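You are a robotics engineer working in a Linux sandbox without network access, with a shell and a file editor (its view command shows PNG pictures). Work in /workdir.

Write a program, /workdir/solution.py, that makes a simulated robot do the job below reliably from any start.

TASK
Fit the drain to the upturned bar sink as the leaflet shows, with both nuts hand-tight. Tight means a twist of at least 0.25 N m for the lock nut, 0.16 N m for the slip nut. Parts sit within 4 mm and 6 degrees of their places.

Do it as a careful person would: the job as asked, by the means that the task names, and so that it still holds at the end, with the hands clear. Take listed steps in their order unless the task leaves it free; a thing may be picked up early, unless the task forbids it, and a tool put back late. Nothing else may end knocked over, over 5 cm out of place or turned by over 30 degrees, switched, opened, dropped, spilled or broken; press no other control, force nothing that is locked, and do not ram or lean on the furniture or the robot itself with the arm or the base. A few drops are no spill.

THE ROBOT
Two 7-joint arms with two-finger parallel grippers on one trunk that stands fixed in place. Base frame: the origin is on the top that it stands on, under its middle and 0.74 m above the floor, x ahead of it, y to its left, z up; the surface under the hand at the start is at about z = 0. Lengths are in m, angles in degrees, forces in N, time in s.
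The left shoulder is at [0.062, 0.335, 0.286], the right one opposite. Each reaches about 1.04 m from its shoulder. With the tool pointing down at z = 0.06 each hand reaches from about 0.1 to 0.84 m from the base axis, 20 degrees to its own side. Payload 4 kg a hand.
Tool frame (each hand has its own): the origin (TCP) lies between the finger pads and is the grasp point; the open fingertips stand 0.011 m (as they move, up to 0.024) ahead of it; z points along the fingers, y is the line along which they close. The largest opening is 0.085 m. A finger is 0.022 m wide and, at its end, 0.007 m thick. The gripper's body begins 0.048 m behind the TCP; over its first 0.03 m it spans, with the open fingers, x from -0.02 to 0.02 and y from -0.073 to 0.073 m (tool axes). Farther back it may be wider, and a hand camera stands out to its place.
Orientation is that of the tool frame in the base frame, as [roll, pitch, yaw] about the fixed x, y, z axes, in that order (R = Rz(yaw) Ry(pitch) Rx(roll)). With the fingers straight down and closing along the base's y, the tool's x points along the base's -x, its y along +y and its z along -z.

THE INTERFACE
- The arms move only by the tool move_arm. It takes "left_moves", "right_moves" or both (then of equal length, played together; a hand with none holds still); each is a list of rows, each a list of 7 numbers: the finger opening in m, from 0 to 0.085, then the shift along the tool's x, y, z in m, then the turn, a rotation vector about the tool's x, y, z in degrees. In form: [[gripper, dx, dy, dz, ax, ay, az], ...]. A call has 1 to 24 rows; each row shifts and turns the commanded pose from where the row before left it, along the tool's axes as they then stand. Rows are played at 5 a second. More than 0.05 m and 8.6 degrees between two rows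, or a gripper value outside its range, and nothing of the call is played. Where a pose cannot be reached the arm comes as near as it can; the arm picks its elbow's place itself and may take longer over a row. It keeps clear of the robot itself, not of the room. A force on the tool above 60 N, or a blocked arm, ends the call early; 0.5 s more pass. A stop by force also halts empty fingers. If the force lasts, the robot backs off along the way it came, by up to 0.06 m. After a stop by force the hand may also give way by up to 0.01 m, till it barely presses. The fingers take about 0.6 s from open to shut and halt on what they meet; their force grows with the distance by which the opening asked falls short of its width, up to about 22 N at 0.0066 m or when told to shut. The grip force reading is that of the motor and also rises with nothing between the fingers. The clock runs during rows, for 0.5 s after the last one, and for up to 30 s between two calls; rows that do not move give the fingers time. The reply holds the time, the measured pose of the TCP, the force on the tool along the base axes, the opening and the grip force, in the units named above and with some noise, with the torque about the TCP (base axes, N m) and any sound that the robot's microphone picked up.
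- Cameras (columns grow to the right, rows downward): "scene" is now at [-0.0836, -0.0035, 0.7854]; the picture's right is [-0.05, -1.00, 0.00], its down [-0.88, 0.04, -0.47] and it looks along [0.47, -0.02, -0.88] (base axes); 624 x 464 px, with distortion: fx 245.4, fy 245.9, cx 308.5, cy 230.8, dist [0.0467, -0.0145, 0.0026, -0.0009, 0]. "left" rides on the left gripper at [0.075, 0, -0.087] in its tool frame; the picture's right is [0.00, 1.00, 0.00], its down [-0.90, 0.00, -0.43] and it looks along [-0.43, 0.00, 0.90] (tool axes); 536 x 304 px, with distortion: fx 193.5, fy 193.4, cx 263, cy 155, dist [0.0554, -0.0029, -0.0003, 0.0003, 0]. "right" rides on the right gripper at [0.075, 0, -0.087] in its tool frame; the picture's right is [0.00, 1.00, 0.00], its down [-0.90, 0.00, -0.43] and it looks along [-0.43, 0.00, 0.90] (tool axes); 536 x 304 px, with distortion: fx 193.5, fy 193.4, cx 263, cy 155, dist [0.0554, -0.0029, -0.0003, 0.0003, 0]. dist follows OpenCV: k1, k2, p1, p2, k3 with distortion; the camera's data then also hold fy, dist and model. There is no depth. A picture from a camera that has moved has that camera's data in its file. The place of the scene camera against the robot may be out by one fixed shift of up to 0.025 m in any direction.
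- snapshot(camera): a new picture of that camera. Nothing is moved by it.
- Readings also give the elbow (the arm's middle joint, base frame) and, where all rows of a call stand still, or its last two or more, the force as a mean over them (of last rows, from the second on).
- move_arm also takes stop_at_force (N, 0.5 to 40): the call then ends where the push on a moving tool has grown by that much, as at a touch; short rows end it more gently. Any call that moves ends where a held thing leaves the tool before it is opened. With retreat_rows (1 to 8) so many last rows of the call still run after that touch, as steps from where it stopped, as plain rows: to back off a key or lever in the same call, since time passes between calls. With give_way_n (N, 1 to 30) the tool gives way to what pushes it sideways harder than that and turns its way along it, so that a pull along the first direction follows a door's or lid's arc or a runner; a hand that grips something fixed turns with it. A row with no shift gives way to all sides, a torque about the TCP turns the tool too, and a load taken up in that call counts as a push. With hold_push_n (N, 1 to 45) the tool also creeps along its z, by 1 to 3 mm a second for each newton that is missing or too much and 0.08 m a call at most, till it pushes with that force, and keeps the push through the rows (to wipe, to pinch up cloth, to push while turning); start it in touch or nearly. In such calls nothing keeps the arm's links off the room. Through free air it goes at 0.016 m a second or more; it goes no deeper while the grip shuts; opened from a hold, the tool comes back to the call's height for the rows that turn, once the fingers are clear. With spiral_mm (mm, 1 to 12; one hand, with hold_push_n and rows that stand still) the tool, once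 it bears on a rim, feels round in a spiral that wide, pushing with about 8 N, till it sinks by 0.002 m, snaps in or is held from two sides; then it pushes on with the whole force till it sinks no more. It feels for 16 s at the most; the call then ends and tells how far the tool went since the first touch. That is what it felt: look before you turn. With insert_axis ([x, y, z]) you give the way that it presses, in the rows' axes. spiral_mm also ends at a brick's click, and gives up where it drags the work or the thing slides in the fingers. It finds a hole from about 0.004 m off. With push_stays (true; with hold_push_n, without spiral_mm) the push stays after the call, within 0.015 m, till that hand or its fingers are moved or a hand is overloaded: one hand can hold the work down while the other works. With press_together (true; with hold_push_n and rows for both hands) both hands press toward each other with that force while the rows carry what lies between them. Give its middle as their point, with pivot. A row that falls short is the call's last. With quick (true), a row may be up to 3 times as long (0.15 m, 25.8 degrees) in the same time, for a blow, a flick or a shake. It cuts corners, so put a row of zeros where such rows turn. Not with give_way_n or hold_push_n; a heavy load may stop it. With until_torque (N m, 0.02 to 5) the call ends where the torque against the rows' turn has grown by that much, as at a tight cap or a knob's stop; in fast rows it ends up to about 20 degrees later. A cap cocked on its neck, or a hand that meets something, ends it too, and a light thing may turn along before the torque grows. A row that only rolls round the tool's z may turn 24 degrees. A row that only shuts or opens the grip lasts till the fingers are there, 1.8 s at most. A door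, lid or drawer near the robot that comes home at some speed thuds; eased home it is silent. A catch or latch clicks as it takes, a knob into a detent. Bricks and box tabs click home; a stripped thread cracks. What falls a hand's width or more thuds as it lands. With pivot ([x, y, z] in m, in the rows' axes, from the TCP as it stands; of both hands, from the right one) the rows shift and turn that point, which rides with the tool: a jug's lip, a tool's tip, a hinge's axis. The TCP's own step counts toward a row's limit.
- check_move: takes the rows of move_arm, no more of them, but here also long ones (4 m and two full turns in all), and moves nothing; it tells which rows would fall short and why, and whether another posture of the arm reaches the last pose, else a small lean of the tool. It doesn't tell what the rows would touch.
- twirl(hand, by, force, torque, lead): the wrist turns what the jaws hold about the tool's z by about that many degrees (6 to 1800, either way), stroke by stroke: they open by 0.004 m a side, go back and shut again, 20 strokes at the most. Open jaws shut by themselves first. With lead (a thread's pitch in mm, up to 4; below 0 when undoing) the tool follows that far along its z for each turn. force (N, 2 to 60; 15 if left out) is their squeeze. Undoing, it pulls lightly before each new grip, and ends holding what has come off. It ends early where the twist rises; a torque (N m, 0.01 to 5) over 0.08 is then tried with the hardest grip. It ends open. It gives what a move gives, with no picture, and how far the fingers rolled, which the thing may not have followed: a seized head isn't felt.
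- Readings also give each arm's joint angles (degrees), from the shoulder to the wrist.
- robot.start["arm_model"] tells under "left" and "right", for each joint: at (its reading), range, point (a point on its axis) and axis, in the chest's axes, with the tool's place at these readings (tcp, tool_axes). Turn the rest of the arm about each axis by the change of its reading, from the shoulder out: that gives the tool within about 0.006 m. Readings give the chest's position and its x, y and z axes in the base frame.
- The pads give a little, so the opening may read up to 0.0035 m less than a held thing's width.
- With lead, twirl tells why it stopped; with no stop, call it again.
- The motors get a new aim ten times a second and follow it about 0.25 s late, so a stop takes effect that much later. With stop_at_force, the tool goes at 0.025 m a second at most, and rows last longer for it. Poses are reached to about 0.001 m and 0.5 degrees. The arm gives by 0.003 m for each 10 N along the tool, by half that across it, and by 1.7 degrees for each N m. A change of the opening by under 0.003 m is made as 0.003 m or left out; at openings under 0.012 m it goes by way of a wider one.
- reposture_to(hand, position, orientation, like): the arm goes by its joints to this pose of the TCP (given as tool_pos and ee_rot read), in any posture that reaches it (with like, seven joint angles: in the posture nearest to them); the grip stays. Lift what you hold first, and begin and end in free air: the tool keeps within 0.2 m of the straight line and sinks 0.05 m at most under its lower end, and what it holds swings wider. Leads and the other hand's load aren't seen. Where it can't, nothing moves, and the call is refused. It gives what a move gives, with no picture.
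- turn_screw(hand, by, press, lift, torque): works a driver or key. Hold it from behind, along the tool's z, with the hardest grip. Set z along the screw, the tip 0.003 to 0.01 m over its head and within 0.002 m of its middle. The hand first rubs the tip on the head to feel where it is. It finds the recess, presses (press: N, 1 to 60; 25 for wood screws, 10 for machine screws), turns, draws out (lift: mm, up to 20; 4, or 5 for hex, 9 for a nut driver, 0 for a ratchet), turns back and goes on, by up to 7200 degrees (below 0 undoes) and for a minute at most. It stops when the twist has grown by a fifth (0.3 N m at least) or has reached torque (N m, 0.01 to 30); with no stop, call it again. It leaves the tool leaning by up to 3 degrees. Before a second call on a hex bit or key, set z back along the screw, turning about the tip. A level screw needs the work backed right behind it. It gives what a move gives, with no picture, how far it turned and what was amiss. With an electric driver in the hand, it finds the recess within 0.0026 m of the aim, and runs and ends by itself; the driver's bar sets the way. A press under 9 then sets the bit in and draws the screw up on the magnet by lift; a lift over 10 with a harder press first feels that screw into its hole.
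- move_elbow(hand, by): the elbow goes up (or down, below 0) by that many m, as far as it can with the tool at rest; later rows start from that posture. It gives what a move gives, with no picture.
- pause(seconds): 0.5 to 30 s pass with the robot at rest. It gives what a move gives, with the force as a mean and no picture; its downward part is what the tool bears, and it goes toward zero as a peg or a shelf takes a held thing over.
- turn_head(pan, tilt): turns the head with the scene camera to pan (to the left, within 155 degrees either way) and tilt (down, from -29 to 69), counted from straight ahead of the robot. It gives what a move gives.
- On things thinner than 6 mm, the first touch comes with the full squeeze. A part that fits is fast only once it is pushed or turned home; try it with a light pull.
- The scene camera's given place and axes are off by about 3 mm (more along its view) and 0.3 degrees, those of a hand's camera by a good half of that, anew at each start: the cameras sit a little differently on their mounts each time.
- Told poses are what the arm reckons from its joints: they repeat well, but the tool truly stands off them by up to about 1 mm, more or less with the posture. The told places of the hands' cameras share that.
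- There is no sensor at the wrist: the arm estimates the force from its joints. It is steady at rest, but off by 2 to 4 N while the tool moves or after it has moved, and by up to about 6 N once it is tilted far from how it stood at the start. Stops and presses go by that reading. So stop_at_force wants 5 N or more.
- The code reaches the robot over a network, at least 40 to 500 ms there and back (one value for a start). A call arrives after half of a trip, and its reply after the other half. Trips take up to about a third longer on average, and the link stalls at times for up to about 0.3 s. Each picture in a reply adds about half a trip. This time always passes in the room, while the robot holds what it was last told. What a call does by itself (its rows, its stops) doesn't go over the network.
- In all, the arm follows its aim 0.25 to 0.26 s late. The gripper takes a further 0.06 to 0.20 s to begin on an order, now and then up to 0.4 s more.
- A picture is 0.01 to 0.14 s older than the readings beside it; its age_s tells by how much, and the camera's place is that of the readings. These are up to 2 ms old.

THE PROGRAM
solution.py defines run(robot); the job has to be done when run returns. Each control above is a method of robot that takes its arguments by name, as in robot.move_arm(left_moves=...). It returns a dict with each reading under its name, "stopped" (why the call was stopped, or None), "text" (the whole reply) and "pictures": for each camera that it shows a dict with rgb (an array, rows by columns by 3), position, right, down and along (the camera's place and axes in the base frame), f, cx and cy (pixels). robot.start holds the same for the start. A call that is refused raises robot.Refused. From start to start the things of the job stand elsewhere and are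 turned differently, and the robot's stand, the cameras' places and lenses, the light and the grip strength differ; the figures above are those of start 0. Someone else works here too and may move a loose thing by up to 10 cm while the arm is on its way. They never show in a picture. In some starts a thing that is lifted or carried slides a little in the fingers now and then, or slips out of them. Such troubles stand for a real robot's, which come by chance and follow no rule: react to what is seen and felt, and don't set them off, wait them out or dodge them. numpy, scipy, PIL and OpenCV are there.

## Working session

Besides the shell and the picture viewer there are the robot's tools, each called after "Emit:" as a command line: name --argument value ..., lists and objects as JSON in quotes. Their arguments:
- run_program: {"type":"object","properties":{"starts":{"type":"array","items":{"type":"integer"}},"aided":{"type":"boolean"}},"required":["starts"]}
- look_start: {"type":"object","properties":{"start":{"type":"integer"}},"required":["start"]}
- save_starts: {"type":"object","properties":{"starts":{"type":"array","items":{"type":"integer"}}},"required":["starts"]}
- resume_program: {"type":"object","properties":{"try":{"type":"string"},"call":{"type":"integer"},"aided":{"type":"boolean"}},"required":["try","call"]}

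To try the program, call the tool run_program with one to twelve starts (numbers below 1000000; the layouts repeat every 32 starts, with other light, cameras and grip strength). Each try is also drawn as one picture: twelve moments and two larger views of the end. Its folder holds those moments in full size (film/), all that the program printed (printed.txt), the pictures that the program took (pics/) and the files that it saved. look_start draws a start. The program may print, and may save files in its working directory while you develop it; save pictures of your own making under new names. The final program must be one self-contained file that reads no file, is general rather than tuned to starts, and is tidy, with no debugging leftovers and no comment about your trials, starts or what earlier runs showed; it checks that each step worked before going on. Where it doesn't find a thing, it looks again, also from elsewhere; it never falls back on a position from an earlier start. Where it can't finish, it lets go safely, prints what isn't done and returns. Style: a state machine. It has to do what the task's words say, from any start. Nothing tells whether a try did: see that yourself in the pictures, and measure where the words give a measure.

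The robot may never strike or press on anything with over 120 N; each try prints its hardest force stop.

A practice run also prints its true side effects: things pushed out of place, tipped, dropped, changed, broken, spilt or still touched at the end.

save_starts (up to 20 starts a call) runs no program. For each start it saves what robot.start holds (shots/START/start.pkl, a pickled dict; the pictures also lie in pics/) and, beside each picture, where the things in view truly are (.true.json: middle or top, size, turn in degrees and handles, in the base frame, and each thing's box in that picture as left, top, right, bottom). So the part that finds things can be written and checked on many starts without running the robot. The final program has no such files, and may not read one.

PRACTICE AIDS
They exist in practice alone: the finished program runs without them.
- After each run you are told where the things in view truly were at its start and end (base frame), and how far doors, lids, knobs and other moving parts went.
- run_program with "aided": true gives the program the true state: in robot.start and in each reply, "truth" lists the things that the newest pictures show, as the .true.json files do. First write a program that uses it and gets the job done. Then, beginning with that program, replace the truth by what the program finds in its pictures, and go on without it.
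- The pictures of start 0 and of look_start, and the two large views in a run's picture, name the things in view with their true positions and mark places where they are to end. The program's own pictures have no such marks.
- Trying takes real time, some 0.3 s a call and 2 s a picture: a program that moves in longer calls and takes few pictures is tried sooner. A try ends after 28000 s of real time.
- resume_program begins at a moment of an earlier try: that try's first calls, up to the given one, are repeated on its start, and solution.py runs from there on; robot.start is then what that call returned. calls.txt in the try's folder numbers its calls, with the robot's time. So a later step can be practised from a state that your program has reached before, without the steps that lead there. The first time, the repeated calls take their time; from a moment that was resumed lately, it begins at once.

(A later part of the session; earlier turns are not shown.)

```bash
cd /workdir; cat src/d_room.py
```

```text
# ---------------------------------------------------------------------------- the room

def rod(start, end, radius):
    """A cylinder, as foot, axis, length and radius, that covers both ends."""
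    axis = unit(end - start)
    return start - radius * axis, axis, length(end - start) + 2 * radius, radius


def cylinders(part, pose):
    """Cylinders that together cover a part."""
    found = []
    for (r0, z0, _), (r1, z1, _) in zip(part.profile, part.profile[1:]):
        pieces = 0 if z1 <= z0 else 1 if r0 == r1 else 3
        for k in range(pieces):
            radius = max(r0 + (r1 - r0) * k / pieces, part.width / 2)
            found.append((pose.outward((z0 + (z1 - z0) * k / pieces) * UP), pose.axis,
                          (z1 - z0) / pieces, radius))
    return found


def cylinder_gap(points, foot, axis, extent, radius):
    offset = points - foot
    along = offset @ axis
    aside = np.sqrt(np.maximum(np.sum(offset * offset, axis=-1) - along ** 2, 0))
    return np.hypot(np.maximum(aside - radius, 0), np.maximum(np.maximum(-along, along - extent), 0))


def excess(value, scale):
    return (np.maximum(value, 0) / scale) ** 2


class Room:
    """What is known to stand where, and where the pictures have shown free space."""
    CELL = 0.0125
    CORNER = np.array([-0.5, -1.0])
    LEVELS = np.array([0.0, 0.04, 0.09, 0.14, 0.20, 0.30])
    SINKAGE = 0.004     # fingertips may come this much nearer to what a part lies on

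    def __init__(self, shoulders, pan):
        self.shoulders, self.pan = shoulders, pan
        self.sink = None
        self.fitted = {}        # part on the outlet: height of its foot
        self.loose = {}         # other part: its pose
        self.last_seen = {}     # part: where to begin looking for it
        self.cells = np.pad(np.dstack(np.mgrid[:128, :160]) * self.CELL + self.CORNER,
                            ((0, 0), (0, 0), (0, 1)))
        self.free = np.zeros((len(self.LEVELS) - 1, 128, 160), bool)
        self.bounds = self.leeway = None

    def on_outlet(self, z):
        return Pose(np.array([*self.sink.p[:2], z]), np.eye(3))

    def stack(self, without=None):
        return [(part, self.on_outlet(z)) for part, z in {OUTLET: SINK_TOP, **self.fitted}.items()
                if part is not without]

    def stack_top(self):
        return max(pose.p[2] + part.height for part, pose in self.stack())

    def on_drain(self, part, pose):
        """Whether a loose part is round the outlet or on it."""
        return length((pose.outward(part.height / 2 * UP) - self.sink.p)[:2]) < 0.02 + part.radius

    def beside_sink(self, points):
        """How far points lie outside the bowl's wall; negative within it."""
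        half = np.interp(points[..., 2], (0, SINK_TOP), SINK_HALF)[..., None]
        over = np.abs(self.sink.inward(points)[..., :2]) - half + 0.04
        return length(np.maximum(over, 0)) - 0.04

    def depth_within(self, points, without=None):
        """How deep points would be within the sink or the drain; the drain's mouth is open."""
        z, stack = points[:, 2], self.stack(without)
        girth = np.max([part.radius_at(z - pose.p[2]) for part, pose in stack], axis=0)
        in_drain = np.minimum(girth - length((points - self.sink.p)[:, :2]),
                              max(pose.p[2] + part.height for part, pose in stack) - 0.008 - z)
        return np.maximum(in_drain, np.minimum(-self.beside_sink(points), SINK_TOP - z))

    def behind_sink(self, points, eye):
        rays = eye - points
        return np.any([(self.beside_sink(points + rays * ((z - points[:, 2:]) / rays[:, 2:])) < 0)
                       & (points[:, 2] < z - 0.01) for z in (0.04, 0.08, SINK_TOP)], axis=0)

    def screens(self, part):
        """The things that may hide a part, or be mistaken for it."""
        return self.stack(without=part) + [(other, pose) for other, pose in self.loose.items()
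                                           if other is not part and other in (SHELL, TAILPIECE)]

    def trunk(self):
        ahead = heading(self.pan)
        return [(np.zeros(3), UP, 0.09, 0.052),
                rod(0.045 * ahead + 0.1 * UP, -0.085 * ahead + 0.1 * UP, 0.028),
                rod(0.1 * UP, -0.17 * ahead + 0.78 * UP, 0.024)]

    def gaps(self, points, without=None, extra=()):
        """The distances of points from the sink and from each other solid thing."""
        solids = [self.trunk(), [c for item in self.stack(without) for c in cylinders(*item)]]
        solids += [[(shoulder * [1, 1, 0], UP, 0.34, 0.048)] for shoulder in self.shoulders]
        solids += [cylinders(part, pose) for part, pose in self.loose.items() if part is not without]
        solids += [list(extra)] if extra else []
        above = points[..., 2] - SINK_TOP + self.SINKAGE
        return np.array([np.hypot(np.maximum(self.beside_sink(points), 0), np.maximum(above, 0))]
                        + [np.min([cylinder_gap(points, *c) for c in solid], axis=0)
                           for solid in solids])

    def note(self, picture):
        """Whatever lies between a camera and bare table is free, and so is the air above it."""
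        bare = cv2.morphologyEx((picture.table & (picture.cover == 0)).astype(np.uint8),
                                cv2.MORPH_OPEN, np.ones((5, 5), np.uint8))
        for level, z in enumerate(self.LEVELS[:-1]):
            self.free[level:] |= picture.at(bare, picture.pixels(self.cells + z * UP)) > 0
        patches = ndimage.label(ndimage.binary_opening(self.free[0], np.ones((3, 3))))[0]
        areas = np.bincount(patches.ravel()) * (np.arange(patches.max() + 1) > 0)
        table = self.cells[areas[patches] > 0.2 * areas.max()]
        around = [shoulder + circle(0.15, 0) for shoulder in self.shoulders]
        self.bounds = ConvexHull(np.vstack([table] + around)[:, :2]).equations
        known = self.beside_sink(self.cells) < 0.035
        for place, radius in ([(s, 0.07) for s in self.shoulders] + [(np.zeros(3), 0.12)]
                              + [(pose.p, part.radius + 0.025) for part, pose in self.loose.items()]):
            known |= length((self.cells - place)[..., :2]) < radius
        known |= self.inside(self.cells) < 0
        self.leeway = np.array([ndimage.distance_transform_edt(free | known) * self.CELL
                                for free in self.free])

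    def inside(self, points):
        """How far points lie within the table's edge, beyond which there may be a wall."""
        return -np.max(points[..., :2] @ self.bounds[:, :2].T + self.bounds[:, 2], axis=-1)

    def clearings(self, near):
        """Spots of bare table with room all round, nearest first."""
        spots = self.cells[::3, ::3][(self.free[0] & (self.leeway[0] > 0.08))[::3, ::3]]
        spots = spots[(self.gaps(spots).min(axis=0) > 0.09) & (self.inside(spots) > 0.12)]
        return spots[np.argsort(length(spots - near))]

    def doubt(self, points, radii):
        """A cost for each set of balls that comes near the table's edge or unknown things."""
        cell = np.clip(np.round((points[..., :2] - self.CORNER) / self.CELL).astype(int), 0,
                       np.array(self.free.shape[1:]) - 1)
        level = np.searchsorted(self.LEVELS[1:], points[..., 2] - radii)
        cost = excess(0.04 - np.min(self.inside(points) - radii, axis=-1), 0.02)
        for k, leeway in enumerate(self.leeway):
            gap = np.where(level == k, leeway[cell[..., 0], cell[..., 1]] - radii, 1.0)
            cost += excess(0.035 - np.maximum(gap.min(axis=-1), 0), 0.02)
        return cost
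```

```bash
cd /workdir; cat src/e_arm.py src/f_eyes.py
```

```text
# ---------------------------------------------------------------------------- the arms

UPPER_ARM, FOREARM, WRIST = 0.421, 0.314, 0.3095
# Balls that cover the hand behind its palm, with its camera: x, y, z and radius.
HAND_BALLS = np.array([(0.083, -0.01, -0.10, 0.026), (0.083, 0.01, -0.10, 0.026),
                       (0.06, -0.025, -0.16, 0.03), (0.06, 0.025, -0.16, 0.03),
                       (-0.035, 0, -0.103, 0.028), (0, 0, -0.11, 0.04), (0, 0, -0.16, 0.045),
                       (0, 0, -0.21, 0.045), (0, 0, -0.26, 0.045), (0, 0, -0.31, 0.05)])
SNUG, ROOMY = 0.003, 0.018      # least gap to other things at a grasp, and on the way


class Setback(Exception):
    """A step did not work; the job has to look how things stand and try again."""


class Link:
    """The robot's controls and its latest readings."""

    def __init__(self, robot):
        self.robot = robot
        self.readings = robot.start

    def call(self, control, **arguments):
        try:
            reply = getattr(self.robot, control)(**arguments)
        except self.robot.Refused as refusal:
            raise Setback(f"{control} was refused: {refusal}") from refusal
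        if "left_tool_pos" in reply:
            self.readings = reply
        return reply


class Arm:
    def __init__(self, link, name):
        self.link, self.name = link, name
        self.sense = 1 if name == "right" else -1       # of the first and the last joint
        start = link.readings
        self.shoulder = np.add(start["chest position"], start["arm_model"][name]["point"][1])
        self.shoulder[:2] = start["arm_model"][name]["point"][0][:2]
        self.room = self.other = None
        self.aim = self.pose            # the commanded pose, which the rows build on
        self.jaws = WIDEST
        self.mount = np.zeros(6)
        self.calibrated = False
        self.load = self.held = None    # the part in the jaws, and its pose in the tool frame
        self.gripped = 0.0              # the opening at which the jaws closed on it

    def reading(self, name):
        return self.link.readings[f"{self.name}_{name}"]

    @property
    def pose(self):
        axes = Rotation.from_euler("xyz", self.reading("ee_rot"), degrees=True).as_matrix()
        return Pose(np.array(self.reading("tool_pos"), float), axes)

    @property
    def opening(self):
        return self.reading("opening")

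    @property
    def joints(self):
        return np.array(self.reading("joint angles"), float)

    @property
    def slant(self):
        """The lean of the tool at which the held part stands upright."""
        return np.degrees(np.arctan2(self.held.axis[0], -self.held.axis[2]))

    def picture(self):
        data = self.link.call("snapshot", camera=self.name)["pictures"][self.name]
        return Picture(data, self.mount, self.pose, self.opening)

    def links(self):
        """Cylinders that cover this arm as it stands."""
        pose, elbow = self.pose, np.array(self.reading("elbow"))
        wrist = pose.p - WRIST * pose.axis
        return [rod(self.shoulder, elbow, 0.05), rod(elbow, wrist, 0.05),
                rod(wrist, pose.outward([0.03, 0, -0.06]), 0.075)]

    # ---- planning

    def elbows(self, wrists):
        """Where the elbow is for each place of the wrist, when it is kept high."""
        reach = wrists - self.shoulder
        span = length(reach)
        cosine = (UPPER_ARM ** 2 + span ** 2 - FOREARM ** 2) / (2 * UPPER_ARM * span)
        rise = (np.arcsin(reach[..., 2] / span) + np.arccos(np.clip(cosine, -1, 1)))[..., None]
        return self.shoulder + UPPER_ARM * (np.cos(rise) * unit(reach * [1, 1, 0]) + np.sin(rise) * UP)

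    def burden(self, poses, margin, opening=None, without=None, alone=False, passing=False):
        """A cost for each tool pose: infinite out of reach or within margin of something.

        The part named by without is no obstacle; with alone, the other arm will make way."""
        p, R = np.array([pose.p for pose in poses]), np.array([pose.R for pose in poses])
        wrist = p - WRIST * R[:, :, 2]
        reach, elbow = wrist - self.shoulder, self.elbows(wrist)
        span = length(reach)
        bend = np.degrees(np.arccos(np.clip(np.sum(unit(wrist - elbow) * R[:, :, 2], axis=1), -1, 1)))
        twist = np.abs(wrap(bearing(R[:, :, 1].T) + 90 - bearing(reach.T))) * (not passing)

        corners = gripper_blocks(self.jaws_width() if opening is None else opening)
        if self.load:
            corners += [self.held.outward(circle(r, z)) for r, z, _ in self.load.profile[1::2]]
        balls = np.vstack([np.pad(np.vstack(corners), ((0, 0), (0, 1))), HAND_BALLS])
        points = np.concatenate([p[:, None] + np.einsum("nij,kj->nki", R, balls[:, :3]),
                                 np.stack([elbow, (elbow + wrist) / 2], axis=1)], axis=1)
        radii = np.append(balls[:, 3], [0.05, 0.05])
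        other = [(self.other.shoulder, UP, 0.3, 0.05)] if alone else self.other.links()
        gaps = np.min(self.room.gaps(points, without, other) - radii, axis=-1)
        over_table = np.min(points[..., 2] - radii, axis=1) + Room.SINKAGE

        cost = (excess(0.30 - span, 0.025) + excess(span - 0.65, 0.04) + excess(bend - 95, 12)
                + excess(30 - bend, 10) + excess(twist - 80, 35) + excess(0.03 - gaps, 0.012).sum(axis=0)
                + self.room.doubt(points, radii))
        fits = ((span > 0.258) & (span < 0.718) & (bend < 113) & (twist < 150)
                & (np.abs(bearing(reach.T)) < 165) & (gaps.min(axis=0) > margin) & (over_table > margin))
        return np.where(fits, cost, np.inf)

    def jaws_width(self):
        return self.opening if self.load else self.jaws

    def polar(self, pose):
        """A pose as the wrist's bearing and distance from the shoulder, height, twist and lean."""
        reach = pose.p - WRIST * pose.axis - self.shoulder
        return np.array([bearing(reach), length(reach[:2]), pose.p[2],
                         wrap(pose.yaw - bearing(reach)), pose.lean])

    def from_polar(self, around, out, z, twist, lean):
        R = attitude(around + twist, lean)
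        p = self.shoulder + out * heading(around) + WRIST * R[:, 2]
        return Pose(np.array([p[0], p[1], z]), R)

    def sweep(self, first, last):
        """Poses between two polar poses."""
        count = 1 + int(np.max(np.abs(last - first) / (7, 0.03, 0.04, 15, 10)))
        return [self.from_polar(*step) for step in np.linspace(first, last, count + 1)[1:]]

    def routes(self, goal):
        """Ways to the goal, best first: up, round the shoulder, and down."""
        first, last = self.polar(self.aim), self.polar(goal)
        wound = self.sense * self.joints[6]
        first[3] = wound + wrap(first[3] - wound)
        high = max(first[2], last[2], 0.37)
        found = []
        for start, end, out in itertools.product(
                {min(first[2] + rise, high) for rise in (0, 0.05, 0.11, 0.2, 1)},
                {min(last[2] + rise, high) for rise in (0, 0.08, 1)}, (None, 0.19, 0.3, 0.42)):
            if out and min(start, end) < high:
                continue
            stops = [np.array([*first[:2], start, *first[3:]]), np.array([*last[:2], end, *last[3:]])]
            if out:
                stops[1:1] = [np.array([stop[0], out, high, stop[3], 0]) for stop in stops]
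            up = self.sweep(first, stops[0]) if start > first[2] else []
            across = [pose for a, b in zip(stops, stops[1:]) for pose in self.sweep(a, b)]
            route = up + across + (self.sweep(stops[-1], last) if end > last[2] else [])
            cost = self.crossing_cost(route[:-1], goal)
            if min(start, end) == high and not out:
                cost = min(cost, 1000)
            travel = sum(length(b.p - a.p) for a, b in zip([self.aim] + route, route))
            found.append((cost + 2 * travel, route[:-1] + [goal]))
        return [route for cost, route in sorted(found, key=lambda item: item[0]) if np.isfinite(cost)]

    def crossing_cost(self, poses, goal):
        """The cost of passing these poses; straight above the ends a snug gap will do."""
        if not poses:
            return 0.0
        at_ends = [min(length((pose.p - end.p)[:2]) + end.apart(pose)[1] / 200
                       for end in (self.aim, goal)) < 0.02 for pose in poses]
        cost = self.burden(poses, np.where(at_ends, -0.001, ROOMY), passing=True)
        return np.max(np.where(at_ends & np.isfinite(cost), 0, cost))

    # ---- moving

    def rows(self, poses):
        steps = [b.seen_from(a) for a, b in zip([self.aim] + poses, poses)]
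        return [[float(v) for v in (self.jaws, *step.p,
                                    *Rotation.from_matrix(step.R).as_rotvec(degrees=True))]
                for step in steps]

    def can_follow(self, poses):
        poses = poses[::-1][::-(-len(poses) // 24)][::-1]
        try:
            reply = self.link.call("check_move", **{f"{self.name}_moves": self.rows(poses)})
        except Setback:
            return False
        return "would fall short" not in reply["text"]

    def follow(self, poses, step=0.035, swing=8.0, **guards):
        """Play a path. Gives why it was stopped, if it was."""
        aims = []
        for a, b in zip([self.aim] + poses, poses):
            count = int(np.max(np.divide(a.apart(b), (step, swing)))) + 1
            aims += [a.toward(b, (k + 1) / count) for k in range(count)]
        for k in range(0, len(aims), 24):
            batch = aims[k:k + 24]
            reply = self.link.call("move_arm", **{f"{self.name}_moves": self.rows(batch)}, **guards)
            far, angle = self.pose.apart(batch[-1])
            self.aim = self.pose if reply["stopped"] or far > 0.002 or angle > 1.5 else batch[-1]
            self.check_hold(reply)
            if reply["stopped"] or far > 0.012 or angle > 6:
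                return reply["stopped"] or "the arm fell short"
        return None

    def go(self, poses, **pace):
        stopped = self.follow(poses, **pace)
        if stopped:
            raise Setback(f"the {self.name} arm was stopped: {stopped}")

    def settle(self, goal):
        """Go straight to a nearby pose and take out what is left of the error."""
        self.go([goal, goal], step=0.015, swing=5)
        far, angle = self.pose.apart(goal)
        if far > 0.0008 or angle > 0.8:
            self.aim = self.pose
            self.go([goal, goal])

    def route_to(self, goal, then=()):
        """A route that the arm can follow, and the poses after it; None if there is none."""
        return next((route for route in self.routes(goal)[:3]
                     if self.can_follow(route + list(then))), None)

    def travel(self, goals, onward=lambda goal: (), opening=None):
        """Go to the first of these poses that can be got to, and be gone on from."""
        self.jaws = opening or self.jaws
        for goal in goals:
            route = self.route_to(goal, onward(goal))
            if route:
                for k in range(0, len(route), 9):
                    self.go(route[k:k + 9], step=0.03 if self.load else 0.045)
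                    self.straighten()
                self.go([goal])
                return goal
        raise Setback(f"the {self.name} hand has no way to where it is needed")

    def straighten(self):
        """Bring a strayed elbow back up, so that the arm stands as it was planned."""
        wrist = self.aim.outward(-WRIST * UP)
        around, upper = bearing(wrist - self.shoulder), self.elbows(wrist) - self.shoulder
        regular = [self.sense * around, np.degrees(np.arctan2(upper @ heading(around), upper[2])), 0]
        for _ in range(int((abs(self.joints[2]) + 15) // 35)):
            like = self.joints
            like[:3] += min(1, 35 / (abs(like[2]) + 1)) * (regular - like[:3])
            try:
                reply = self.link.call(
                    "reposture_to", hand=self.name, position=self.aim.p.tolist(), like=like.tolist(),
                    orientation=Rotation.from_matrix(self.aim.R).as_euler("xyz", degrees=True).tolist())
            except Setback:
                return
            if reply["stopped"]:
                self.aim = self.pose
            self.check_hold(reply)

    def feel_toward(self, goal, force=8.0, step=0.005):
        """Go slowly toward a pose. Tells whether something was touched on the way."""
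        stopped = self.follow([goal], step=step, stop_at_force=force)
        if stopped and "force" not in stopped:
            raise Setback(f"the {self.name} arm was stopped: {stopped}")
        return bool(stopped)

    def rise(self, by):
        self.go([self.aim.moved(max(by, 0) * UP)], step=0.02)

    def set_jaws(self, opening):
        self.jaws = min(opening, WIDEST)
        self.follow([self.aim])

    def grasp(self, part, pose, width):
        """Shut the jaws on a part that has this pose."""
        self.set_jaws(0.0)
        if abs(self.opening - width) > 0.3 * width + 0.001:
            raise Setback(f"the jaws did not close on the {part.name}")
        held = pose.seen_from(self.pose)
        middle = held.outward(part.height / 2 * UP)
        middle[1] = np.sign(middle[1]) * WALL if part in RINGS else 0.0
        axis = unit(held.axis * [1, 0, 1])
        self.held = Pose(middle - part.height / 2 * axis, frame_along(axis))
        self.load, self.gripped = part, self.opening

    def release(self, opening):
        self.load = None
        self.set_jaws(opening)

    def twirl(self, by, torque):
        """Screw a nut on from above. Gives how far the fingers rolled and if the twist rose."""
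        before = self.joints[6]
        reply = self.link.call("twirl", hand=self.name, by=by, torque=torque, lead=1000 * PITCH)
        self.aim, self.jaws = self.pose, max(self.opening, 0.072)
        wound = self.sense * (self.joints[6] - before)
        self.go([Pose(self.aim.p, self.aim.R @ turn(share * wound * UP)) for share in (0.3, 0.6, 1)])
        if reply["stopped"] and "twist" not in reply["stopped"]:
            raise Setback(f"the nut could not be turned: {reply['stopped']}")
        return reply["fingers rolled"], bool(reply["stopped"])

    def stroke(self, arc, width, torque):
        """Shut the jaws and swing along an arc. Gives the angle swung and if the twist rose."""
        self.set_jaws(0.0)
        if abs(self.opening - width) > 0.008:
            raise Setback("the jaws did not close on the nut")
        stopped = self.follow(arc[1:], until_torque=torque)
        if stopped and "torque" not in stopped and "twist" not in stopped:
            raise Setback(f"the nut could not be turned: {stopped}")
        return abs(wrap(self.pose.yaw - arc[0].yaw)), bool(stopped)

    def check_hold(self, reply):
        if self.load and ("left the tool" in (reply["stopped"] or "") or self.opening < 0.5 * self.gripped):
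            part, self.load = self.load, None
            self.room.last_seen[part] = self.pose.outward(self.held.p)
            raise Setback(f"the {part.name} slipped out of the jaws")


# ---------------------------------------------------------------------------- finding things

LEVEL = np.eye(3)[:2]
CLOSE_MATCH, FAR_MATCH = 0.6, 0.4       # least match in a hand's picture and in the scene's


def locate_sink(room, picture, held=()):
    """Update the sink's pose from a picture. Tells whether its pads show there."""
    others = room.stack() + list(held) if room.sink else []
    for guess in (room.sink, None):
        if guess is None:
            guess, others = search_sink(picture), list(held)
        shifts = grid(0.036, 0.0015, LEVEL)
        merit = picture.match(pad_outline(guess, picture.camera.p, others), guess, "dark", shifts)
        pose, match = fit_sink(picture, guess.moved(shifts[merit.argmax()]), others)
        if match > 0.65:
            room.sink = pose
            return True
    return False


def calibrate(room, views):
    """The mount's error that makes the pads in (picture, edges) from several sides agree."""
    def misses(x):
        sink = nudged(room.sink, np.array([x[6], x[7], 0, 0, 0, x[8]]))
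        for picture, _ in views:
            picture.remount(x[:6])
        return np.concatenate([edge_misses(picture, sink, edges) for picture, edges in views])

    x = solve(misses, np.zeros(9), np.array([0.002, 0.002, 0.003, 0.2, 0.2, 0.2, 0.02, 0.02, 5]))
    room.sink = nudged(room.sink, np.array([x[6], x[7], 0, 0, 0, x[8]]))
    return x[:6]


def supports(room, picture, part, near, reach, propped):
    """Sets of spots in a picture on which a part might rest."""
    levels = [0.0, SINK_TOP] + [REST_TOP] * (part in RINGS or propped)
    if propped:
        levels += list(np.arange(SINK_TOP + 0.02, room.stack_top() + 0.01, 0.02))
    for z in levels:
        spots = picture.ground(z, 3 if propped else 2)
        if near is not None:
            spots = spots[length((spots - near)[:, :2]) < reach]
        from_outlet = length((spots - room.sink.p)[:, :2])
        if z > SINK_TOP:
            yield spots[from_outlet < 0.03 + part.radius / 2]
        elif z == SINK_TOP:
            yield spots[room.beside_sink(spots) < 0]
        else:
            keep = (room.beside_sink(spots) > 0) & (length(spots[:, :2]) > 0.05)
            for other, pose in room.loose.items():
                if other is not part and other not in RINGS:
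                    keep &= length((spots - pose.p)[:, :2]) > other.radius
            yield spots[keep & (room.inside(spots) > -0.1)]


def postures(part):
    """Sets of axes with which a part might rest, the likely ones first."""
    yield [UP], False
    if part in (WASHER, TAILPIECE, SLIP_NUT, SHELL):
        yield [-UP] + [heading(a) for a in range(0, 360, 15)] * (part is TAILPIECE), False
    tilts = (12, 25, 40) if part in RINGS + (SHELL,) else (18, 40, 65, 90)
    yield [UP] + [turn(tilt * heading(a)) @ UP for tilt in tilts for a in range(0, 360, 30)], True


def plausible(room, picture, part, pose, slack):
    """Whether a part could have this pose: it is not within anything, and most of it shows."""
    points, eye = pose.outward(part.cloud), picture.camera.p
    if room.depth_within(points, without=part).max() > slack:
        return False
    shows = picture.sees(points) & ~room.behind_sink(points, eye)
    for other, at in room.screens(part):
        shows &= cast(other, at.inward(eye), (points - eye) @ at.R)[0] > 1
    if shows.mean() < 0.55:
        return False
    if part is TAILPIECE:       # the dark pads have much the same outline
        face = shows & (cast(part, pose.inward(eye), (points - eye) @ pose.R)[1] > 0.5)
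        return np.sum(picture.at(picture.tinted(part.tint), picture.pixels(points[face])) - 0.87) > 0
    return len(part_outline(part, pose, eye, (), part.radius / 8).points) > 55


def fit_resting(room, picture, part, guess):
    """Fit a part near a guess; unless it is clearly propped up, it rests as in the guess."""
    others = room.screens(part)
    on_sink = guess.p[2] > SINK_TOP - 0.03
    pose, match = fit_part(picture, part, guess, (0.01, 0.01, 0, 0, 0, 8), others,
                           either=on_sink)
    if picture.hand is not None:
        loose, better = fit_part(picture, part, pose, (0.005, 0.005, 0.005, 8, 8, 8), others,
                                 either=on_sink)
        if better > match + 0.08:
            pose, match = loose, better
    if part in RINGS + (LOCK_NUT,) and pose.axis[2] < 0:
        pose = pose.carrying(Pose(part.height * UP, turn([180, 0, 0])))
    return match, pose


def sight(room, picture, part, near=None, reach=0.15, effort=1, shun=()):
    """The pose of a part in a picture, or None."""
    match, pose = best_match(room, picture, part, near, reach, effort, shun)
    return pose if match > (FAR_MATCH if picture.hand is None else CLOSE_MATCH) else None


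def best_match(room, picture, part, near=None, reach=0.15, effort=1, shun=()):
    """What looks most like a part, as match and pose. More effort tries less likely postures."""
    best = (0.0, None)
    for stage, (axes, propped) in enumerate(itertools.islice(postures(part), effort)):
        if stage == 2 and best[0] > 0.78:
            break
        guesses = []
        for spots in supports(room, picture, part, near, reach, propped):
            for place in shun:
                spots = spots[length((spots - place)[:, :2]) > 0.035]
            for axis in axes:
                guesses += search_part(picture, part, axis, spots)
        guesses = (guess for _, guess in sorted(guesses, key=lambda item: -item[0])
                   if plausible(room, picture, part, guess, 0.012))
        for guess in itertools.islice(guesses, 4 + 3 * stage):
            match, pose = fit_resting(room, picture, part, guess)
            if match - 0.03 * stage > best[0] and plausible(room, picture, part, pose, 0.005):
                best = (match - 0.03 * stage, pose)
    return best


def fit_held(picture, part, held):
    """Where a held part now is in the tool frame: as it was, unless it has clearly slid."""
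    hand, starts = picture.hand, []
    axes, before = attitude(hand.yaw), hand.carrying(held)
    _, unmoved = fit_part(picture, part, before, (5e-4, 5e-4, 5e-4, 0, 1, 0), axes=axes,
                          either=True)
    drops = np.arange(-0.002, 0.0125, 0.001)[:, None] * -UP
    for pitch in (0, -7, 7, -14, 14, -22, 22):
        guess = nudged(before, np.array([0, 0, 0, 0, pitch, 0]), axes, (part.grip + 0.004) * UP)
        merit = picture.match(part_outline(part, guess, picture.camera.p), guess, part.tint, drops,
                              either=True) - 0.004 * abs(pitch)
        starts.append((merit.max(), guess.moved(drops[merit.argmax()])))
    pose, match = fit_part(picture, part, max(starts, key=lambda item: item[0])[1],
                           (7e-4, 5e-4, 0.002, 0, 3, 0), axes=axes, either=True)
    return pose.seen_from(hand) if match > max(unmoved + 0.15, 0.55) else held


def fit_seated(room, picture, part):
    """The height at which a part sits square on the outlet, or None if it does not."""
    lowest, others = TIGHT_SEAT.get(part, part.seat), room.stack(without=part)
    pose, match = max((fit_part(picture, part, room.on_outlet(z), (4e-4, 4e-4, 0.002, 0, 0, 0),
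                                others, either=True)
                       for z in np.arange(lowest, part.seat + 0.003, 0.0022)), key=lambda item: item[1])
    askew, better = fit_part(picture, part, pose, (0.003, 0.003, 0.003, 6, 6, 0), others, either=True)
    cocked = better > match + 0.12 and (angle_between(askew.axis, UP) > 5
                                        or length((askew.p - room.sink.p)[:2]) > 0.003)
    level = lowest - 0.003 < pose.p[2] < part.seat + 0.003
    return pose.p[2] if match > 0.5 and level and not cocked else None


def rib_bearing(picture, ring):
    """The bearing of the rest's ribs, which show through the ring that lies on them."""
    x, y = np.mgrid[-0.04:0.04:0.001, -0.04:0.04:0.001]
    level = ring.p + np.dstack([x, y, 0 * x])
    uv = picture.pixels(level).astype(np.float32)
    flat = cv2.remap(picture.tinted("light"), uv[..., 0], uv[..., 1], cv2.INTER_LINEAR)
    along_x, along_y = np.gradient(cv2.GaussianBlur(flat, (0, 0), 1.0))
    slopes = (along_x + 1j * along_y)[(np.hypot(x, y) < 0.038) & picture.sees(level)]
    return np.degrees(np.angle(np.sum(slopes ** 2))) / 2 + 90
```

```bash
cd /workdir; cat src/g_job.py
```

```text
# ---------------------------------------------------------------------------- the job

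YAWS = range(0, 360, 15)
LEANS = range(-48, 49, 8)
STANDOFF = 0.075            # from the last look at a part to the grasp
MOST_SLANT = 36             # of the hand to a part that it puts on; else it takes it anew
MOST_STEPS = 60             # states entered for one part before the job is given up
LOCK_TORQUE, SLIP_TORQUE = 0.38, 0.45
STROKE, STROKE_LEAN, STROKE_OPENING = 100, 45, 0.072


def jaw_pose(base, yaw, lean, width, grip):
    """The tool pose that closes on the axis of base with the fingertips grip above it."""
    R, side, slope = attitude(yaw, lean), (1 if lean >= 0 else -1), np.radians(abs(lean))
    inset = min(PAD_WIDTH / 2 * np.cos(slope), 0.0022 / max(np.tan(slope), 1e-6))
    corner = grip * UP - side * inset * heading(yaw)
    return base.carrying(Pose(corner - R @ [-side * PAD_WIDTH / 2, 0, fingertip(width)], R))


def backed(pose, by):
    return pose.moved(-by * pose.axis)


def views(target, distance, leans, yaws=YAWS):
    """Tool poses whose camera looks at the target from that distance."""
    attitudes = [attitude(yaw, lean) for lean in leans for yaw in yaws]
    return [Pose(target - R @ (CAMERA + distance * CAMERA_VIEW), R) for R in attitudes]


def upright(pose):
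    return pose.axis[2] > 0.7


def differ(pose, other, shift, tilt):
    return length(pose.p - other.p) > shift or angle_between(pose.axis, other.axis) > tilt


def span(part, pose):
    """What the jaws close on when they take a part as it lies."""
    return part.width if upright(pose) or part is not WASHER else 2 * part.radius


def ring_grasps(part, pose, ribs):
    """Pinches of a ring's wall; on the rest they lie between the ribs."""
    on_rest = abs(pose.p[2] - REST_TOP) < 0.006
    spokes = [ribs + a + b for a in (0, 180) for b in (0, -8, 8)] if on_rest else YAWS
    frame = Pose(pose.p, tipped_to(pose.axis))
    return [jaw_pose(Pose(frame.outward(WALL * heading(spoke)), frame.R), spoke + side, lean,
                     part.width, -0.004 if on_rest else 0.0)
            for spoke in spokes for side in (-90, 90) for lean in (LEANS if on_rest else (0, 4, -4))]


def round_grasps(part, pose):
    """Grasps across a part that stands, stands on its head or lies on its side."""
    yaws, leans, grip = YAWS, LEANS, part.grip
    if upright(pose):
        base = Pose(pose.p, tipped_to(pose.axis))
    elif pose.axis[2] < -0.7:
        base = Pose(pose.outward(part.height * UP), tipped_to(-pose.axis))
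        leans, grip = (60, 50, 30, 0), 0.03 if part is TAILPIECE else 0.002
    else:
        middle = pose.outward(part.height / 2 * UP)
        base = Pose(middle, np.eye(3))
        yaws, leans, grip = bearing(pose.axis) + np.array([0, 180]), range(-50, 61, 10), -0.012
    return [jaw_pose(base, yaw, lean, span(part, pose), grip) for yaw in yaws for lean in leans]


class Job:
    """The state machine. Each state is a method that gives the next state."""

    def __init__(self, robot):
        self.link = Link(robot)
        self.arms = [Arm(self.link, name) for name in HANDS]
        self.room = Room([arm.shoulder for arm in self.arms], robot.start["head pan, tilt"][0])
        for arm, other in zip(self.arms, self.arms[::-1]):
            arm.room, arm.other = self.room, other
        self.arm = self.arms[0]     # the arm at work
        self.tight = set()
        self.ribs = 0.0
        self.mishaps = []           # part and tool pose of each grasp that came to nothing
        self.ghosts = []            # part and place of each sighting that a closer look belied

    @property
    def undone(self):
        return [part for part in PARTS
                if part not in (self.tight if part in TIGHT_SEAT else self.room.fitted)]

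    @property
    def part(self):
        return self.undone[0]

    def run(self):
        state, steps = self.survey, dict.fromkeys(PARTS, 0)
        while state:
            if self.undone and state != self.give_up:
                steps[self.part] += 1
                if steps[self.part] > MOST_STEPS:
                    state = self.give_up
            try:
                state = state()
            except Setback as setback:
                print(f"Setback: {setback}.")
                state = self.recover

    # ---- choosing an arm and a pose

    def choose(self, poses, extra=lambda arm: 0.0, arms=None, margin=ROOMY, **context):
        """Take the arm that suits one of these poses best. Gives its best poses in order."""
        options = []
        for arm in arms or self.arms:
            cost = (arm.burden(poses, margin, alone=True, **context) + extra(arm)
                    + np.array([arm.aim.apart(pose)[1] for pose in poses]) / 300)
            order = [k for k in np.argsort(cost)[:8] if np.isfinite(cost[k])]
            if order:
                options.append((cost[order[0]] + 0.5 * (arm is not self.arm), arm, order))
        if not options:
            raise Setback("neither hand can get to where it is needed")
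        _, self.arm, order = min(options, key=lambda option: option[0])
        self.park(self.arm.other, [poses[order[0]].p, poses[order[0]].outward(-WRIST * UP)])
        return [poses[k] for k in order]

    def park(self, arm, places=()):
        """Take an arm out of the way of the sink, and of the other arm's work at these places."""
        places = np.array([self.room.sink.p, *places])
        busy = np.vstack([np.linspace(arm.other.shoulder, place, 6) for place in places])[:, :2]

        def crowding(pose):
            wrist = pose.outward(-WRIST * UP)
            taken = np.vstack([np.linspace(arm.elbows(wrist), wrist, 4), pose.p])[:, :2]
            return excess(0.42 - length(taken[:, None] - busy).min(axis=1), 0.08).sum()

        poses = [arm.from_polar(around, out, 0.38, 0, 0)
                 for around in range(-135, 136, 15) for out in (0.17, 0.25, 0.33, 0.41)]
        cost = arm.burden(poses, ROOMY, alone=True) + [
            crowding(pose) + length(pose.p - arm.shoulder) + length(pose.p - arm.aim.p) for pose in poses]
        if arm.aim.p[2] < 0.35 or crowding(arm.aim) > cost.min() + 0.3:
            arm.travel([poses[k] for k in np.argsort(cost)[:5]])

    def look(self, target, distance, leans=(25, 10, 0), arms=None, yaws=YAWS):
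        """A picture of the target from a hand's camera."""
        goals = self.choose(views(target, distance, leans, yaws), arms=arms, opening=WIDEST)
        if not self.arm.calibrated:
            self.calibrate()
        self.arm.travel(goals, opening=WIDEST)
        picture = self.arm.picture()
        self.room.note(picture)
        return picture

    def calibrate(self):
        """Look at the sink's pads from three sides, to learn how the hand's camera sits."""
        arm, room, seen = self.arm, self.room, []
        outward = bearing(room.sink.p - arm.shoulder)
        for side in (-80, 0, 80):
            poses = views(room.sink.p, max(0.24, room.stack_top() + 0.03), (25, 12, 0),
                          outward + side + np.array([0, -20, 20]))
            cost = arm.burden(poses, ROOMY, WIDEST)
            if np.isfinite(cost.min()):
                arm.travel([poses[k] for k in np.argsort(cost)[:3]], opening=WIDEST)
                picture = arm.picture()
                room.note(picture)
                if locate_sink(room, picture):
                    outline = pad_outline(room.sink, picture.camera.p, room.stack(), 0.002)
                    seen.append((picture, picture.edges(outline, room.sink, "dark", 1.5)))
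        if seen:
            arm.mount = calibrate(room, seen)
        arm.calibrated = True

    def scene_picture(self, pan=None):
        if pan is not None:
            self.link.call("turn_head", pan=float(np.clip(pan, -100, 100)), tilt=60.0)
            self.room.pan = self.link.readings["head pan, tilt"][0]
        return Picture(self.link.call("snapshot", camera="scene")["pictures"]["scene"], np.zeros(6))

    def note_waiting(self, picture):
        """Update where the later parts are, as far as a hand's picture shows them."""
        room = self.room
        for part in self.undone[1:]:
            if part in room.fitted:
                continue
            known = room.loose.get(part)
            pose = known and sight(room, picture, part, known.p, 0.04)
            pose = pose or sight(room, picture, part, picture.camera.p, 0.45)
            if pose:
                room.loose[part], room.last_seen[part] = pose, pose.p
            elif known and picture.shows_table(known.outward(part.cloud)):
                del room.loose[part]
        room.note(picture)

    # ---- the states

    def survey(self):
        """Find the sink and the parts, with the arms out of the way."""
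        pictures = itertools.chain((self.scene_picture(pan) for pan in (None, 0, -35, 35)),
                                   (arm.picture() for arm in self.arms))
        picture = next((p for p in pictures if locate_sink(self.room, p)), None)
        if picture is None:
            print("The sink is nowhere to be seen.")
            return self.give_up
        self.room.note(picture)
        for arm in sorted(self.arms, key=lambda arm: length(arm.aim.p - arm.shoulder)):
            self.park(arm)
        pictures = (picture, self.scene_picture())
        self.room.note(pictures[1])
        for part in PARTS:
            match, pose = max((best_match(self.room, picture, part) for picture in pictures),
                              key=lambda found: found[0])
            if match > FAR_MATCH:
                self.room.loose[part], self.room.last_seen[part] = pose, pose.p
        return self.find

    def leads(self, part):
        """Places at which to look for a part, the likely ones first."""
        room, shun = self.room, []
        near = room.last_seen.get(part, room.sink.p)
        if part in room.last_seen:
            yield near
            shun.append(near)
        for pan in (None, bearing(near), bearing(near) - 45, bearing(near) + 45):
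            for arm in self.arms:
                self.park(arm, [near])
            pose = sight(room, self.scene_picture(pan), part, effort=1 if pan is None else 2, shun=shun)
            if pose:
                yield pose.p
                shun.append(pose.p)
        places = room.cells[6::14, 6::14].reshape(-1, 3)
        places = places[(room.inside(places) > 0.03) & (room.beside_sink(places) > 0)]
        yield from [room.sink.p, *places[np.argsort(length(places - near))]]

    def search(self, picture, near, reach):
        """Search a hand's picture thoroughly for the present part. Gives match and pose."""
        ghosts = [place for part, place in self.ghosts if part is self.part]
        shun = [place for place in ghosts if sum(length(np.array(ghosts) - place) < 0.02) > 1]
        return best_match(self.room, picture, self.part, near, reach, 3, shun)

    def find(self):
        """Get a close look at the next part."""
        part, room = self.part, self.room
        room.loose.pop(part, None)
        for lead in self.leads(part):
            over_sink = room.beside_sink(lead * [1, 1, 0]) < 0
            target = np.array([*lead[:2], min(lead[2], room.stack_top()) if over_sink else 0.0])
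            try:
                picture = self.look(target, 0.29)
            except Setback:
                continue
            if over_sink:
                locate_sink(room, picture)
            self.note_waiting(picture)
            match, pose = self.search(picture, target, 0.22)
            if match > CLOSE_MATCH:
                self.note_found(picture, pose)
                return self.pick
        print(f"The {part.name} is nowhere to be seen.")
        if any(ghost is part for ghost, _ in self.ghosts):
            self.ghosts.clear()
            return self.find
        return self.give_up

    def note_found(self, picture, pose):
        self.room.loose[self.part], self.room.last_seen[self.part] = pose, pose.p
        if self.part in RINGS and picture.opening > 0.06:
            self.ribs = rib_bearing(picture, pose)

    def look_again(self, picture, sure, enough):
        """The present part's pose from closer by, or None. A match under sure starts a search."""
        part, before = self.part, self.room.loose[self.part]
        match, pose = fit_resting(self.room, picture, part, before)
        if match < sure:
            better, other = self.search(picture, before.p, 0.15)
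            if better > max(match + 0.05, CLOSE_MATCH):
                match, pose = better, other
        if match < enough:
            self.ghosts.append((part, before.p))
            return None
        self.note_found(picture, pose)
        return pose

    def grasps(self, opening):
        """Choose an arm for the present part. Gives grasps after which it reaches the outlet."""
        part, pose = self.part, self.room.loose[self.part]
        poses = ring_grasps(part, pose, self.ribs) if part in RINGS else round_grasps(part, pose)
        held = np.array([pose.axis @ grasp.R for grasp in poses])
        slants = np.round(np.degrees(np.arctan2(held[:, 0], -held[:, 2])))
        above = self.room.on_outlet(self.room.stack_top() + 0.03)
        tried = [sum(6 * np.all(np.less(grasp.apart(failed), (0.03, 25)))
                     for thing, failed in self.mishaps if thing is part) for grasp in poses]

        def extra(arm):
            def burden(poses):
                return arm.burden(poses, SNUG, opening, part, alone=True)

            cost = burden([backed(grasp, STANDOFF) for grasp in poses]) / 3 + tried
            if not upright(pose):
                return cost + excess(np.abs(slants) - 45, 15)
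            onward = {slant: burden([jaw_pose(above, yaw, slant, part.width, part.grip)
                                     for yaw in YAWS]).min() for slant in set(slants)}
            return cost + excess(np.abs(slants), 18) + [min(onward[slant], 30) + 8 * (abs(slant) > MOST_SLANT)
                                                        for slant in slants]

        return self.choose(poses, extra, margin=SNUG, opening=opening, without=part)

    def pick(self):
        """Take the present part, with one look from just behind the grasp and one from there."""
        part, room = self.part, self.room
        pose = room.loose[part]
        opening = 0.032 if part in RINGS else min(span(part, pose) + 0.022, WIDEST)
        goals = [backed(grasp, STANDOFF) for grasp in self.grasps(opening)]
        arm = self.arm
        if not arm.calibrated:
            self.calibrate()
        self.mishaps.append((part, backed(goals[0], -STANDOFF)))
        goal = arm.travel(goals, lambda goal: [backed(goal, -STANDOFF)], opening=WIDEST)
        self.mishaps[-1] = (part, backed(goal, -STANDOFF))
        picture = arm.picture()
        self.note_waiting(picture)
        seen = self.look_again(picture, 0.78, CLOSE_MATCH)
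        if seen is None:
            return self.find
        if differ(seen, pose, 0.006, 8):
            self.mishaps.pop()
            return self.pick
        self.reach_round(seen, backed(goal, -STANDOFF).moved(seen.p - pose.p), opening)
        there = self.look_again(arm.picture(), 0.55, 0.4)
        if there is None or differ(there, seen, 0.005, 12):
            arm.go([goal], step=0.015)
            return self.pick if there else self.find
        arm.grasp(part, seen, span(part, seen))
        self.mishaps.pop()
        del room.loose[part]
        on_drain = room.on_drain(part, seen)
        arm.rise(room.stack_top() + 0.015 - seen.p[2] if on_drain else 0.03)
        awkward = abs(arm.slant) > MOST_SLANT or (on_drain and part in PERCHED)
        return self.set_aside if awkward else self.place

    def reach_round(self, pose, grasp, opening):
        """Feel the way to a grasp; a ring that lies flat is taken with the fingertips on the top."""
        arm, part = self.arm, self.part
        arm.jaws = opening
        arm.settle(backed(grasp, STANDOFF - 0.02))
        flat = part in RINGS and abs(pose.p[2] - REST_TOP) > 0.006
        if arm.feel_toward(backed(grasp, -0.003 * flat), force=7 if flat else 10):
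            if length(arm.pose.p - grasp.p) > 0.005:
                arm.go([backed(grasp, STANDOFF)], step=0.015)
                raise Setback(f"the fingers met something on the way to the {part.name}")
            arm.rise(0.002)
        elif not flat:
            arm.settle(grasp)

    def set_aside(self):
        """Put the part down to take it anew; see meanwhile to what it was to rest on."""
        self.put_down()
        return self.check if self.part in PERCHED else self.find

    def put_down(self):
        """Put the held part on a clear spot of the table, as nearly upright as the hand can."""
        arm, part, poses, costs = self.arm, self.arm.load, [], []
        leans = {np.clip(arm.slant, -most, most) for most in (75, 65, 57, 50, 40, 20)}
        for spot, lean, yaw, gap in itertools.product(
                self.room.clearings(arm.aim.p)[:24:3], leans, range(0, 360, 30), (0.002, 0.012)):
            R = attitude(yaw, lean)
            poses.append(Pose(lying(part, spot, R @ arm.held.axis).p + gap * UP - R @ arm.held.p, R))
            costs.append(abs(arm.slant - lean) / 2 + 100 * gap + 3 * length(spot - arm.aim.p))
        goals = self.choose(poses, lambda arm: np.array(costs), [arm], SNUG)
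        above = arm.travel([goal.moved(0.04 * UP) for goal in goals], lambda goal: [goal.moved(-0.04 * UP)])
        arm.feel_toward(above.moved(-0.041 * UP), force=6)
        self.room.loose[part] = arm.pose.carrying(arm.held)
        self.room.last_seen[part] = self.room.loose[part].p
        arm.release(arm.opening + 0.024)
        arm.go([backed(arm.aim, 0.04).moved(0.06 * UP)], step=0.015)

    def over_outlet(self, yaw, z):
        """The tool pose that holds the part upright on the outlet's axis, its foot at z."""
        R = attitude(yaw, self.arm.slant)
        return Pose(self.room.on_outlet(z).p - R @ self.arm.held.p, R)

    def release_height(self, yaw):
        """How far down the held part can be taken before the hand would meet the drain."""
        part, level = self.part, self.over_outlet(yaw, 0.0)
        if part in RINGS:
            return 0.160 - level.outward([0, 0, fingertip(0.011)])[2]
        palm = level.outward([[-0.02, 0, PALM], [0.02, 0, PALM]])[:, 2].min()
        return max(part.seat, self.room.stack_top() + 0.005 - palm)

    def line_up(self, yaw, z):
        """Bring the held part over the outlet, as the hand's camera shows them both."""
        arm = self.arm
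        for _ in range(4):
            picture = arm.picture()
            arm.held = fit_held(picture, self.part, arm.held)
            if not locate_sink(self.room, picture, [(self.part, arm.pose.carrying(arm.held))]):
                raise Setback("the sink does not show under the hand")
            goal = self.over_outlet(yaw, z)
            if length((goal.p - arm.pose.p)[:2]) < 0.008 and arm.pose.apart(goal)[1] < 3:
                return
            arm.settle(goal)

    def place(self):
        """Lower the held part onto the outlet and let it go."""
        arm, part = self.arm, self.part
        hover = self.room.stack_top() + 0.025
        goals = self.choose([self.over_outlet(yaw, hover) for yaw in YAWS], arms=[arm], margin=SNUG)
        yaw = arm.travel(goals, lambda goal: [self.over_outlet(goal.yaw, self.release_height(goal.yaw))]).yaw
        for shift in [np.zeros(3), *circle(0.0012, 0, 4), *circle(0.0022, 0, 6)]:
            self.line_up(yaw, hover)
            lowest = self.release_height(yaw)
            arm.settle(self.over_outlet(yaw, hover - 0.016).moved(shift))
            press = 0.004 * (lowest == part.seat)
            arm.feel_toward(self.over_outlet(yaw, lowest - press).moved(shift), force=7, step=0.003)
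            if arm.pose.outward(arm.held.p)[2] < lowest + 0.004:
                self.room.last_seen[part] = self.room.on_outlet(part.seat).p
                arm.release(0.017 if part in RINGS else arm.opening + 0.014)
                self.lift_clear(part.seat + part.height)
                return self.check
            arm.go([self.over_outlet(yaw, hover - 0.01)], step=0.01)
        print(f"The {part.name} does not go on as it is held.")
        return self.set_aside

    def lift_clear(self, top=0.0):
        tips = self.arm.aim.outward(np.vstack(gripper_blocks(self.arm.jaws)[:2]))[:, 2].min()
        self.arm.rise(max(self.room.stack_top(), top) + 0.025 - tips)

    def side_view(self, part):
        """A picture of a part's place on the outlet, from the side."""
        self.room.fitted[part] = part.seat
        try:
            picture = self.look(self.room.on_outlet(part.seat).p, 0.22, (-22, -12))
        finally:
            del self.room.fitted[part]
        if not locate_sink(self.room, picture):
            raise Setback("the sink does not show from the side")
        return picture

    def check(self):
        """See whether the present part sits in its place, and whether the one before still does."""
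        part, room = self.part, self.room
        picture = self.side_view(part)
        z = fit_seated(room, picture, part)
        if z is not None:
            room.fitted[part] = float(np.clip(z, TIGHT_SEAT[part], part.seat)) if part in TIGHT_SEAT else part.seat
            return {LOCK_NUT: self.tighten_lock_nut, SLIP_NUT: self.tighten_slip_nut}.get(part, self.find)
        print(f"The {part.name} is not in its place.")
        if part not in room.loose:
            match, pose = self.search(picture, room.sink.p, 0.15)
            if match > CLOSE_MATCH:
                self.note_found(picture, pose)
        pose = room.loose.get(part)
        if part in PERCHED and not (pose and room.on_drain(part, pose)):
            below = PARTS[PARTS.index(part) - 1]
            if fit_seated(room, picture, below) is None:
                del room.fitted[below]
                room.last_seen[below] = room.on_outlet(below.seat).p
                return self.check
        return self.pick if pose else self.find

    def tighten_lock_nut(self):
        """Run the lock nut down from above, a turn at a time, till it is tight."""
        room, tight = self.room, TIGHT_SEAT[LOCK_NUT]

        def grip_at(yaw, lift=0.0):
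            z = max(room.fitted[LOCK_NUT] + 0.0028, tight + 0.0042)
            return jaw_pose(room.on_outlet(z + lift), yaw, 0, LOCK_NUT.width, 0)

        goals = self.choose([grip_at(yaw, 0.04) for yaw in YAWS], margin=SNUG, opening=0.075,
                            extra=lambda arm: [abs(wrap(yaw - bearing(room.sink.p - arm.shoulder))) / 40
                                               for yaw in YAWS])
        arm = self.arm
        yaw = arm.travel(goals, lambda goal: [grip_at(goal.yaw)], opening=0.075).yaw
        for _ in range(8):
            if not locate_sink(room, arm.picture()):
                raise Setback("the sink does not show under the hand")
            arm.settle(grip_at(yaw, min(max(arm.pose.p[2] - grip_at(yaw).p[2], 0), 0.02)))
            if arm.feel_toward(grip_at(yaw), force=10):
                raise Setback("the fingers met something on the way to the lock nut")
            rolled, stopped = arm.twirl(360, LOCK_TORQUE)
            room.fitted[LOCK_NUT] = max(room.fitted[LOCK_NUT] - PITCH * rolled / 360, tight)
            if stopped:
                self.lift_clear()
                return self.confirm
        raise Setback("the lock nut does not come tight")

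    def stroke_poses(self, first):
        base = self.room.on_outlet(max(self.room.fitted[SLIP_NUT] - 0.002, TIGHT_SEAT[SLIP_NUT]))
        return [jaw_pose(base, yaw, STROKE_LEAN, SLIP_NUT.width, 0.0025)
                for yaw in np.linspace(first, first - STROKE, 15)]

    def tighten_slip_nut(self):
        """Turn the slip nut by strokes from the side, as the tailpiece stands in the way above."""
        room, arcs = self.room, [self.stroke_poses(yaw) for yaw in YAWS]
        goals = self.choose(
            [backed(arc[0], 0.06) for arc in arcs], margin=SNUG, opening=STROKE_OPENING,
            extra=lambda arm: [arm.burden(arc, 0.0, STROKE_OPENING, SLIP_NUT, True).max() for arc in arcs])
        arm = self.arm
        first = arm.travel(goals, lambda goal: self.stroke_poses(goal.yaw), opening=STROKE_OPENING).yaw
        if not locate_sink(room, arm.picture()):
            raise Setback("the sink does not show under the hand")
        arm.settle(backed(self.stroke_poses(first)[0], 0.05))
        if arm.feel_toward(self.stroke_poses(first)[0], force=10):
            raise Setback("the fingers met something on the way to the slip nut")
        stops = 0
        for _ in range(20):
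            arc = self.stroke_poses(first)
            arm.settle(arc[0])
            rolled, stopped = arm.stroke(arc, SLIP_NUT.width, SLIP_TORQUE)
            room.fitted[SLIP_NUT] = max(room.fitted[SLIP_NUT] - PITCH * rolled / 360, TIGHT_SEAT[SLIP_NUT])
            arm.set_jaws(STROKE_OPENING)
            stops = stops + 1 if stopped else 0
            if stops == 3:
                arm.go([backed(arm.aim, 0.06)], step=0.015)
                return self.confirm
            arm.go([pose for pose in arc[::-1] if wrap(pose.yaw - arm.aim.yaw) > -1] or arc[:1])
        raise Setback("the slip nut does not come tight")

    def confirm(self):
        """A nut that takes the twist is tight only if it is also right down."""
        part, room = self.part, self.room
        z = fit_seated(room, self.side_view(part), part)
        if z is None or z > TIGHT_SEAT[part] + 0.002:
            print(f"The {part.name} is not right down.")
            return self.check
        room.fitted[part] = TIGHT_SEAT[part]
        self.tight.add(part)
        return self.find if self.undone else self.finish

    def recover(self):
        """Free the hand after a setback, and go on from how things stand."""
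        arm, room = self.arm, self.room
        if room.sink is None or not room.last_seen:
            return self.survey
        if not self.undone:
            return None
        arm.aim = arm.pose
        at_drain = length((arm.aim.p - room.sink.p)[:2]) < 0.1
        if not arm.load:
            arm.jaws = min(max(arm.opening + 0.012, arm.jaws), WIDEST)
        if at_drain:
            self.lift_clear()
        elif arm.aim.p[2] < 0.1:
            arm.rise(0.06)
        if arm.load:
            return self.set_aside
        return self.check if at_drain or self.part in room.fitted else self.find

    def finish(self):
        for arm in self.arms:
            self.park(arm)
        print("The drain is fitted and both nuts are tight.")

    def give_up(self):
        """Let go safely and say what is not done."""
        try:
            if self.arm.load:
                self.put_down()
            for arm in self.arms if self.room.bounds is not None else ():
                self.park(arm)
        except Setback as setback:
            print(f"Setback: {setback}.")
        for part in self.undone:
            print(f"Not done: the {part.name} is not {'tight' if part in self.room.fitted else 'fitted'}.")


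def run(robot):
    Job(robot).run()
```

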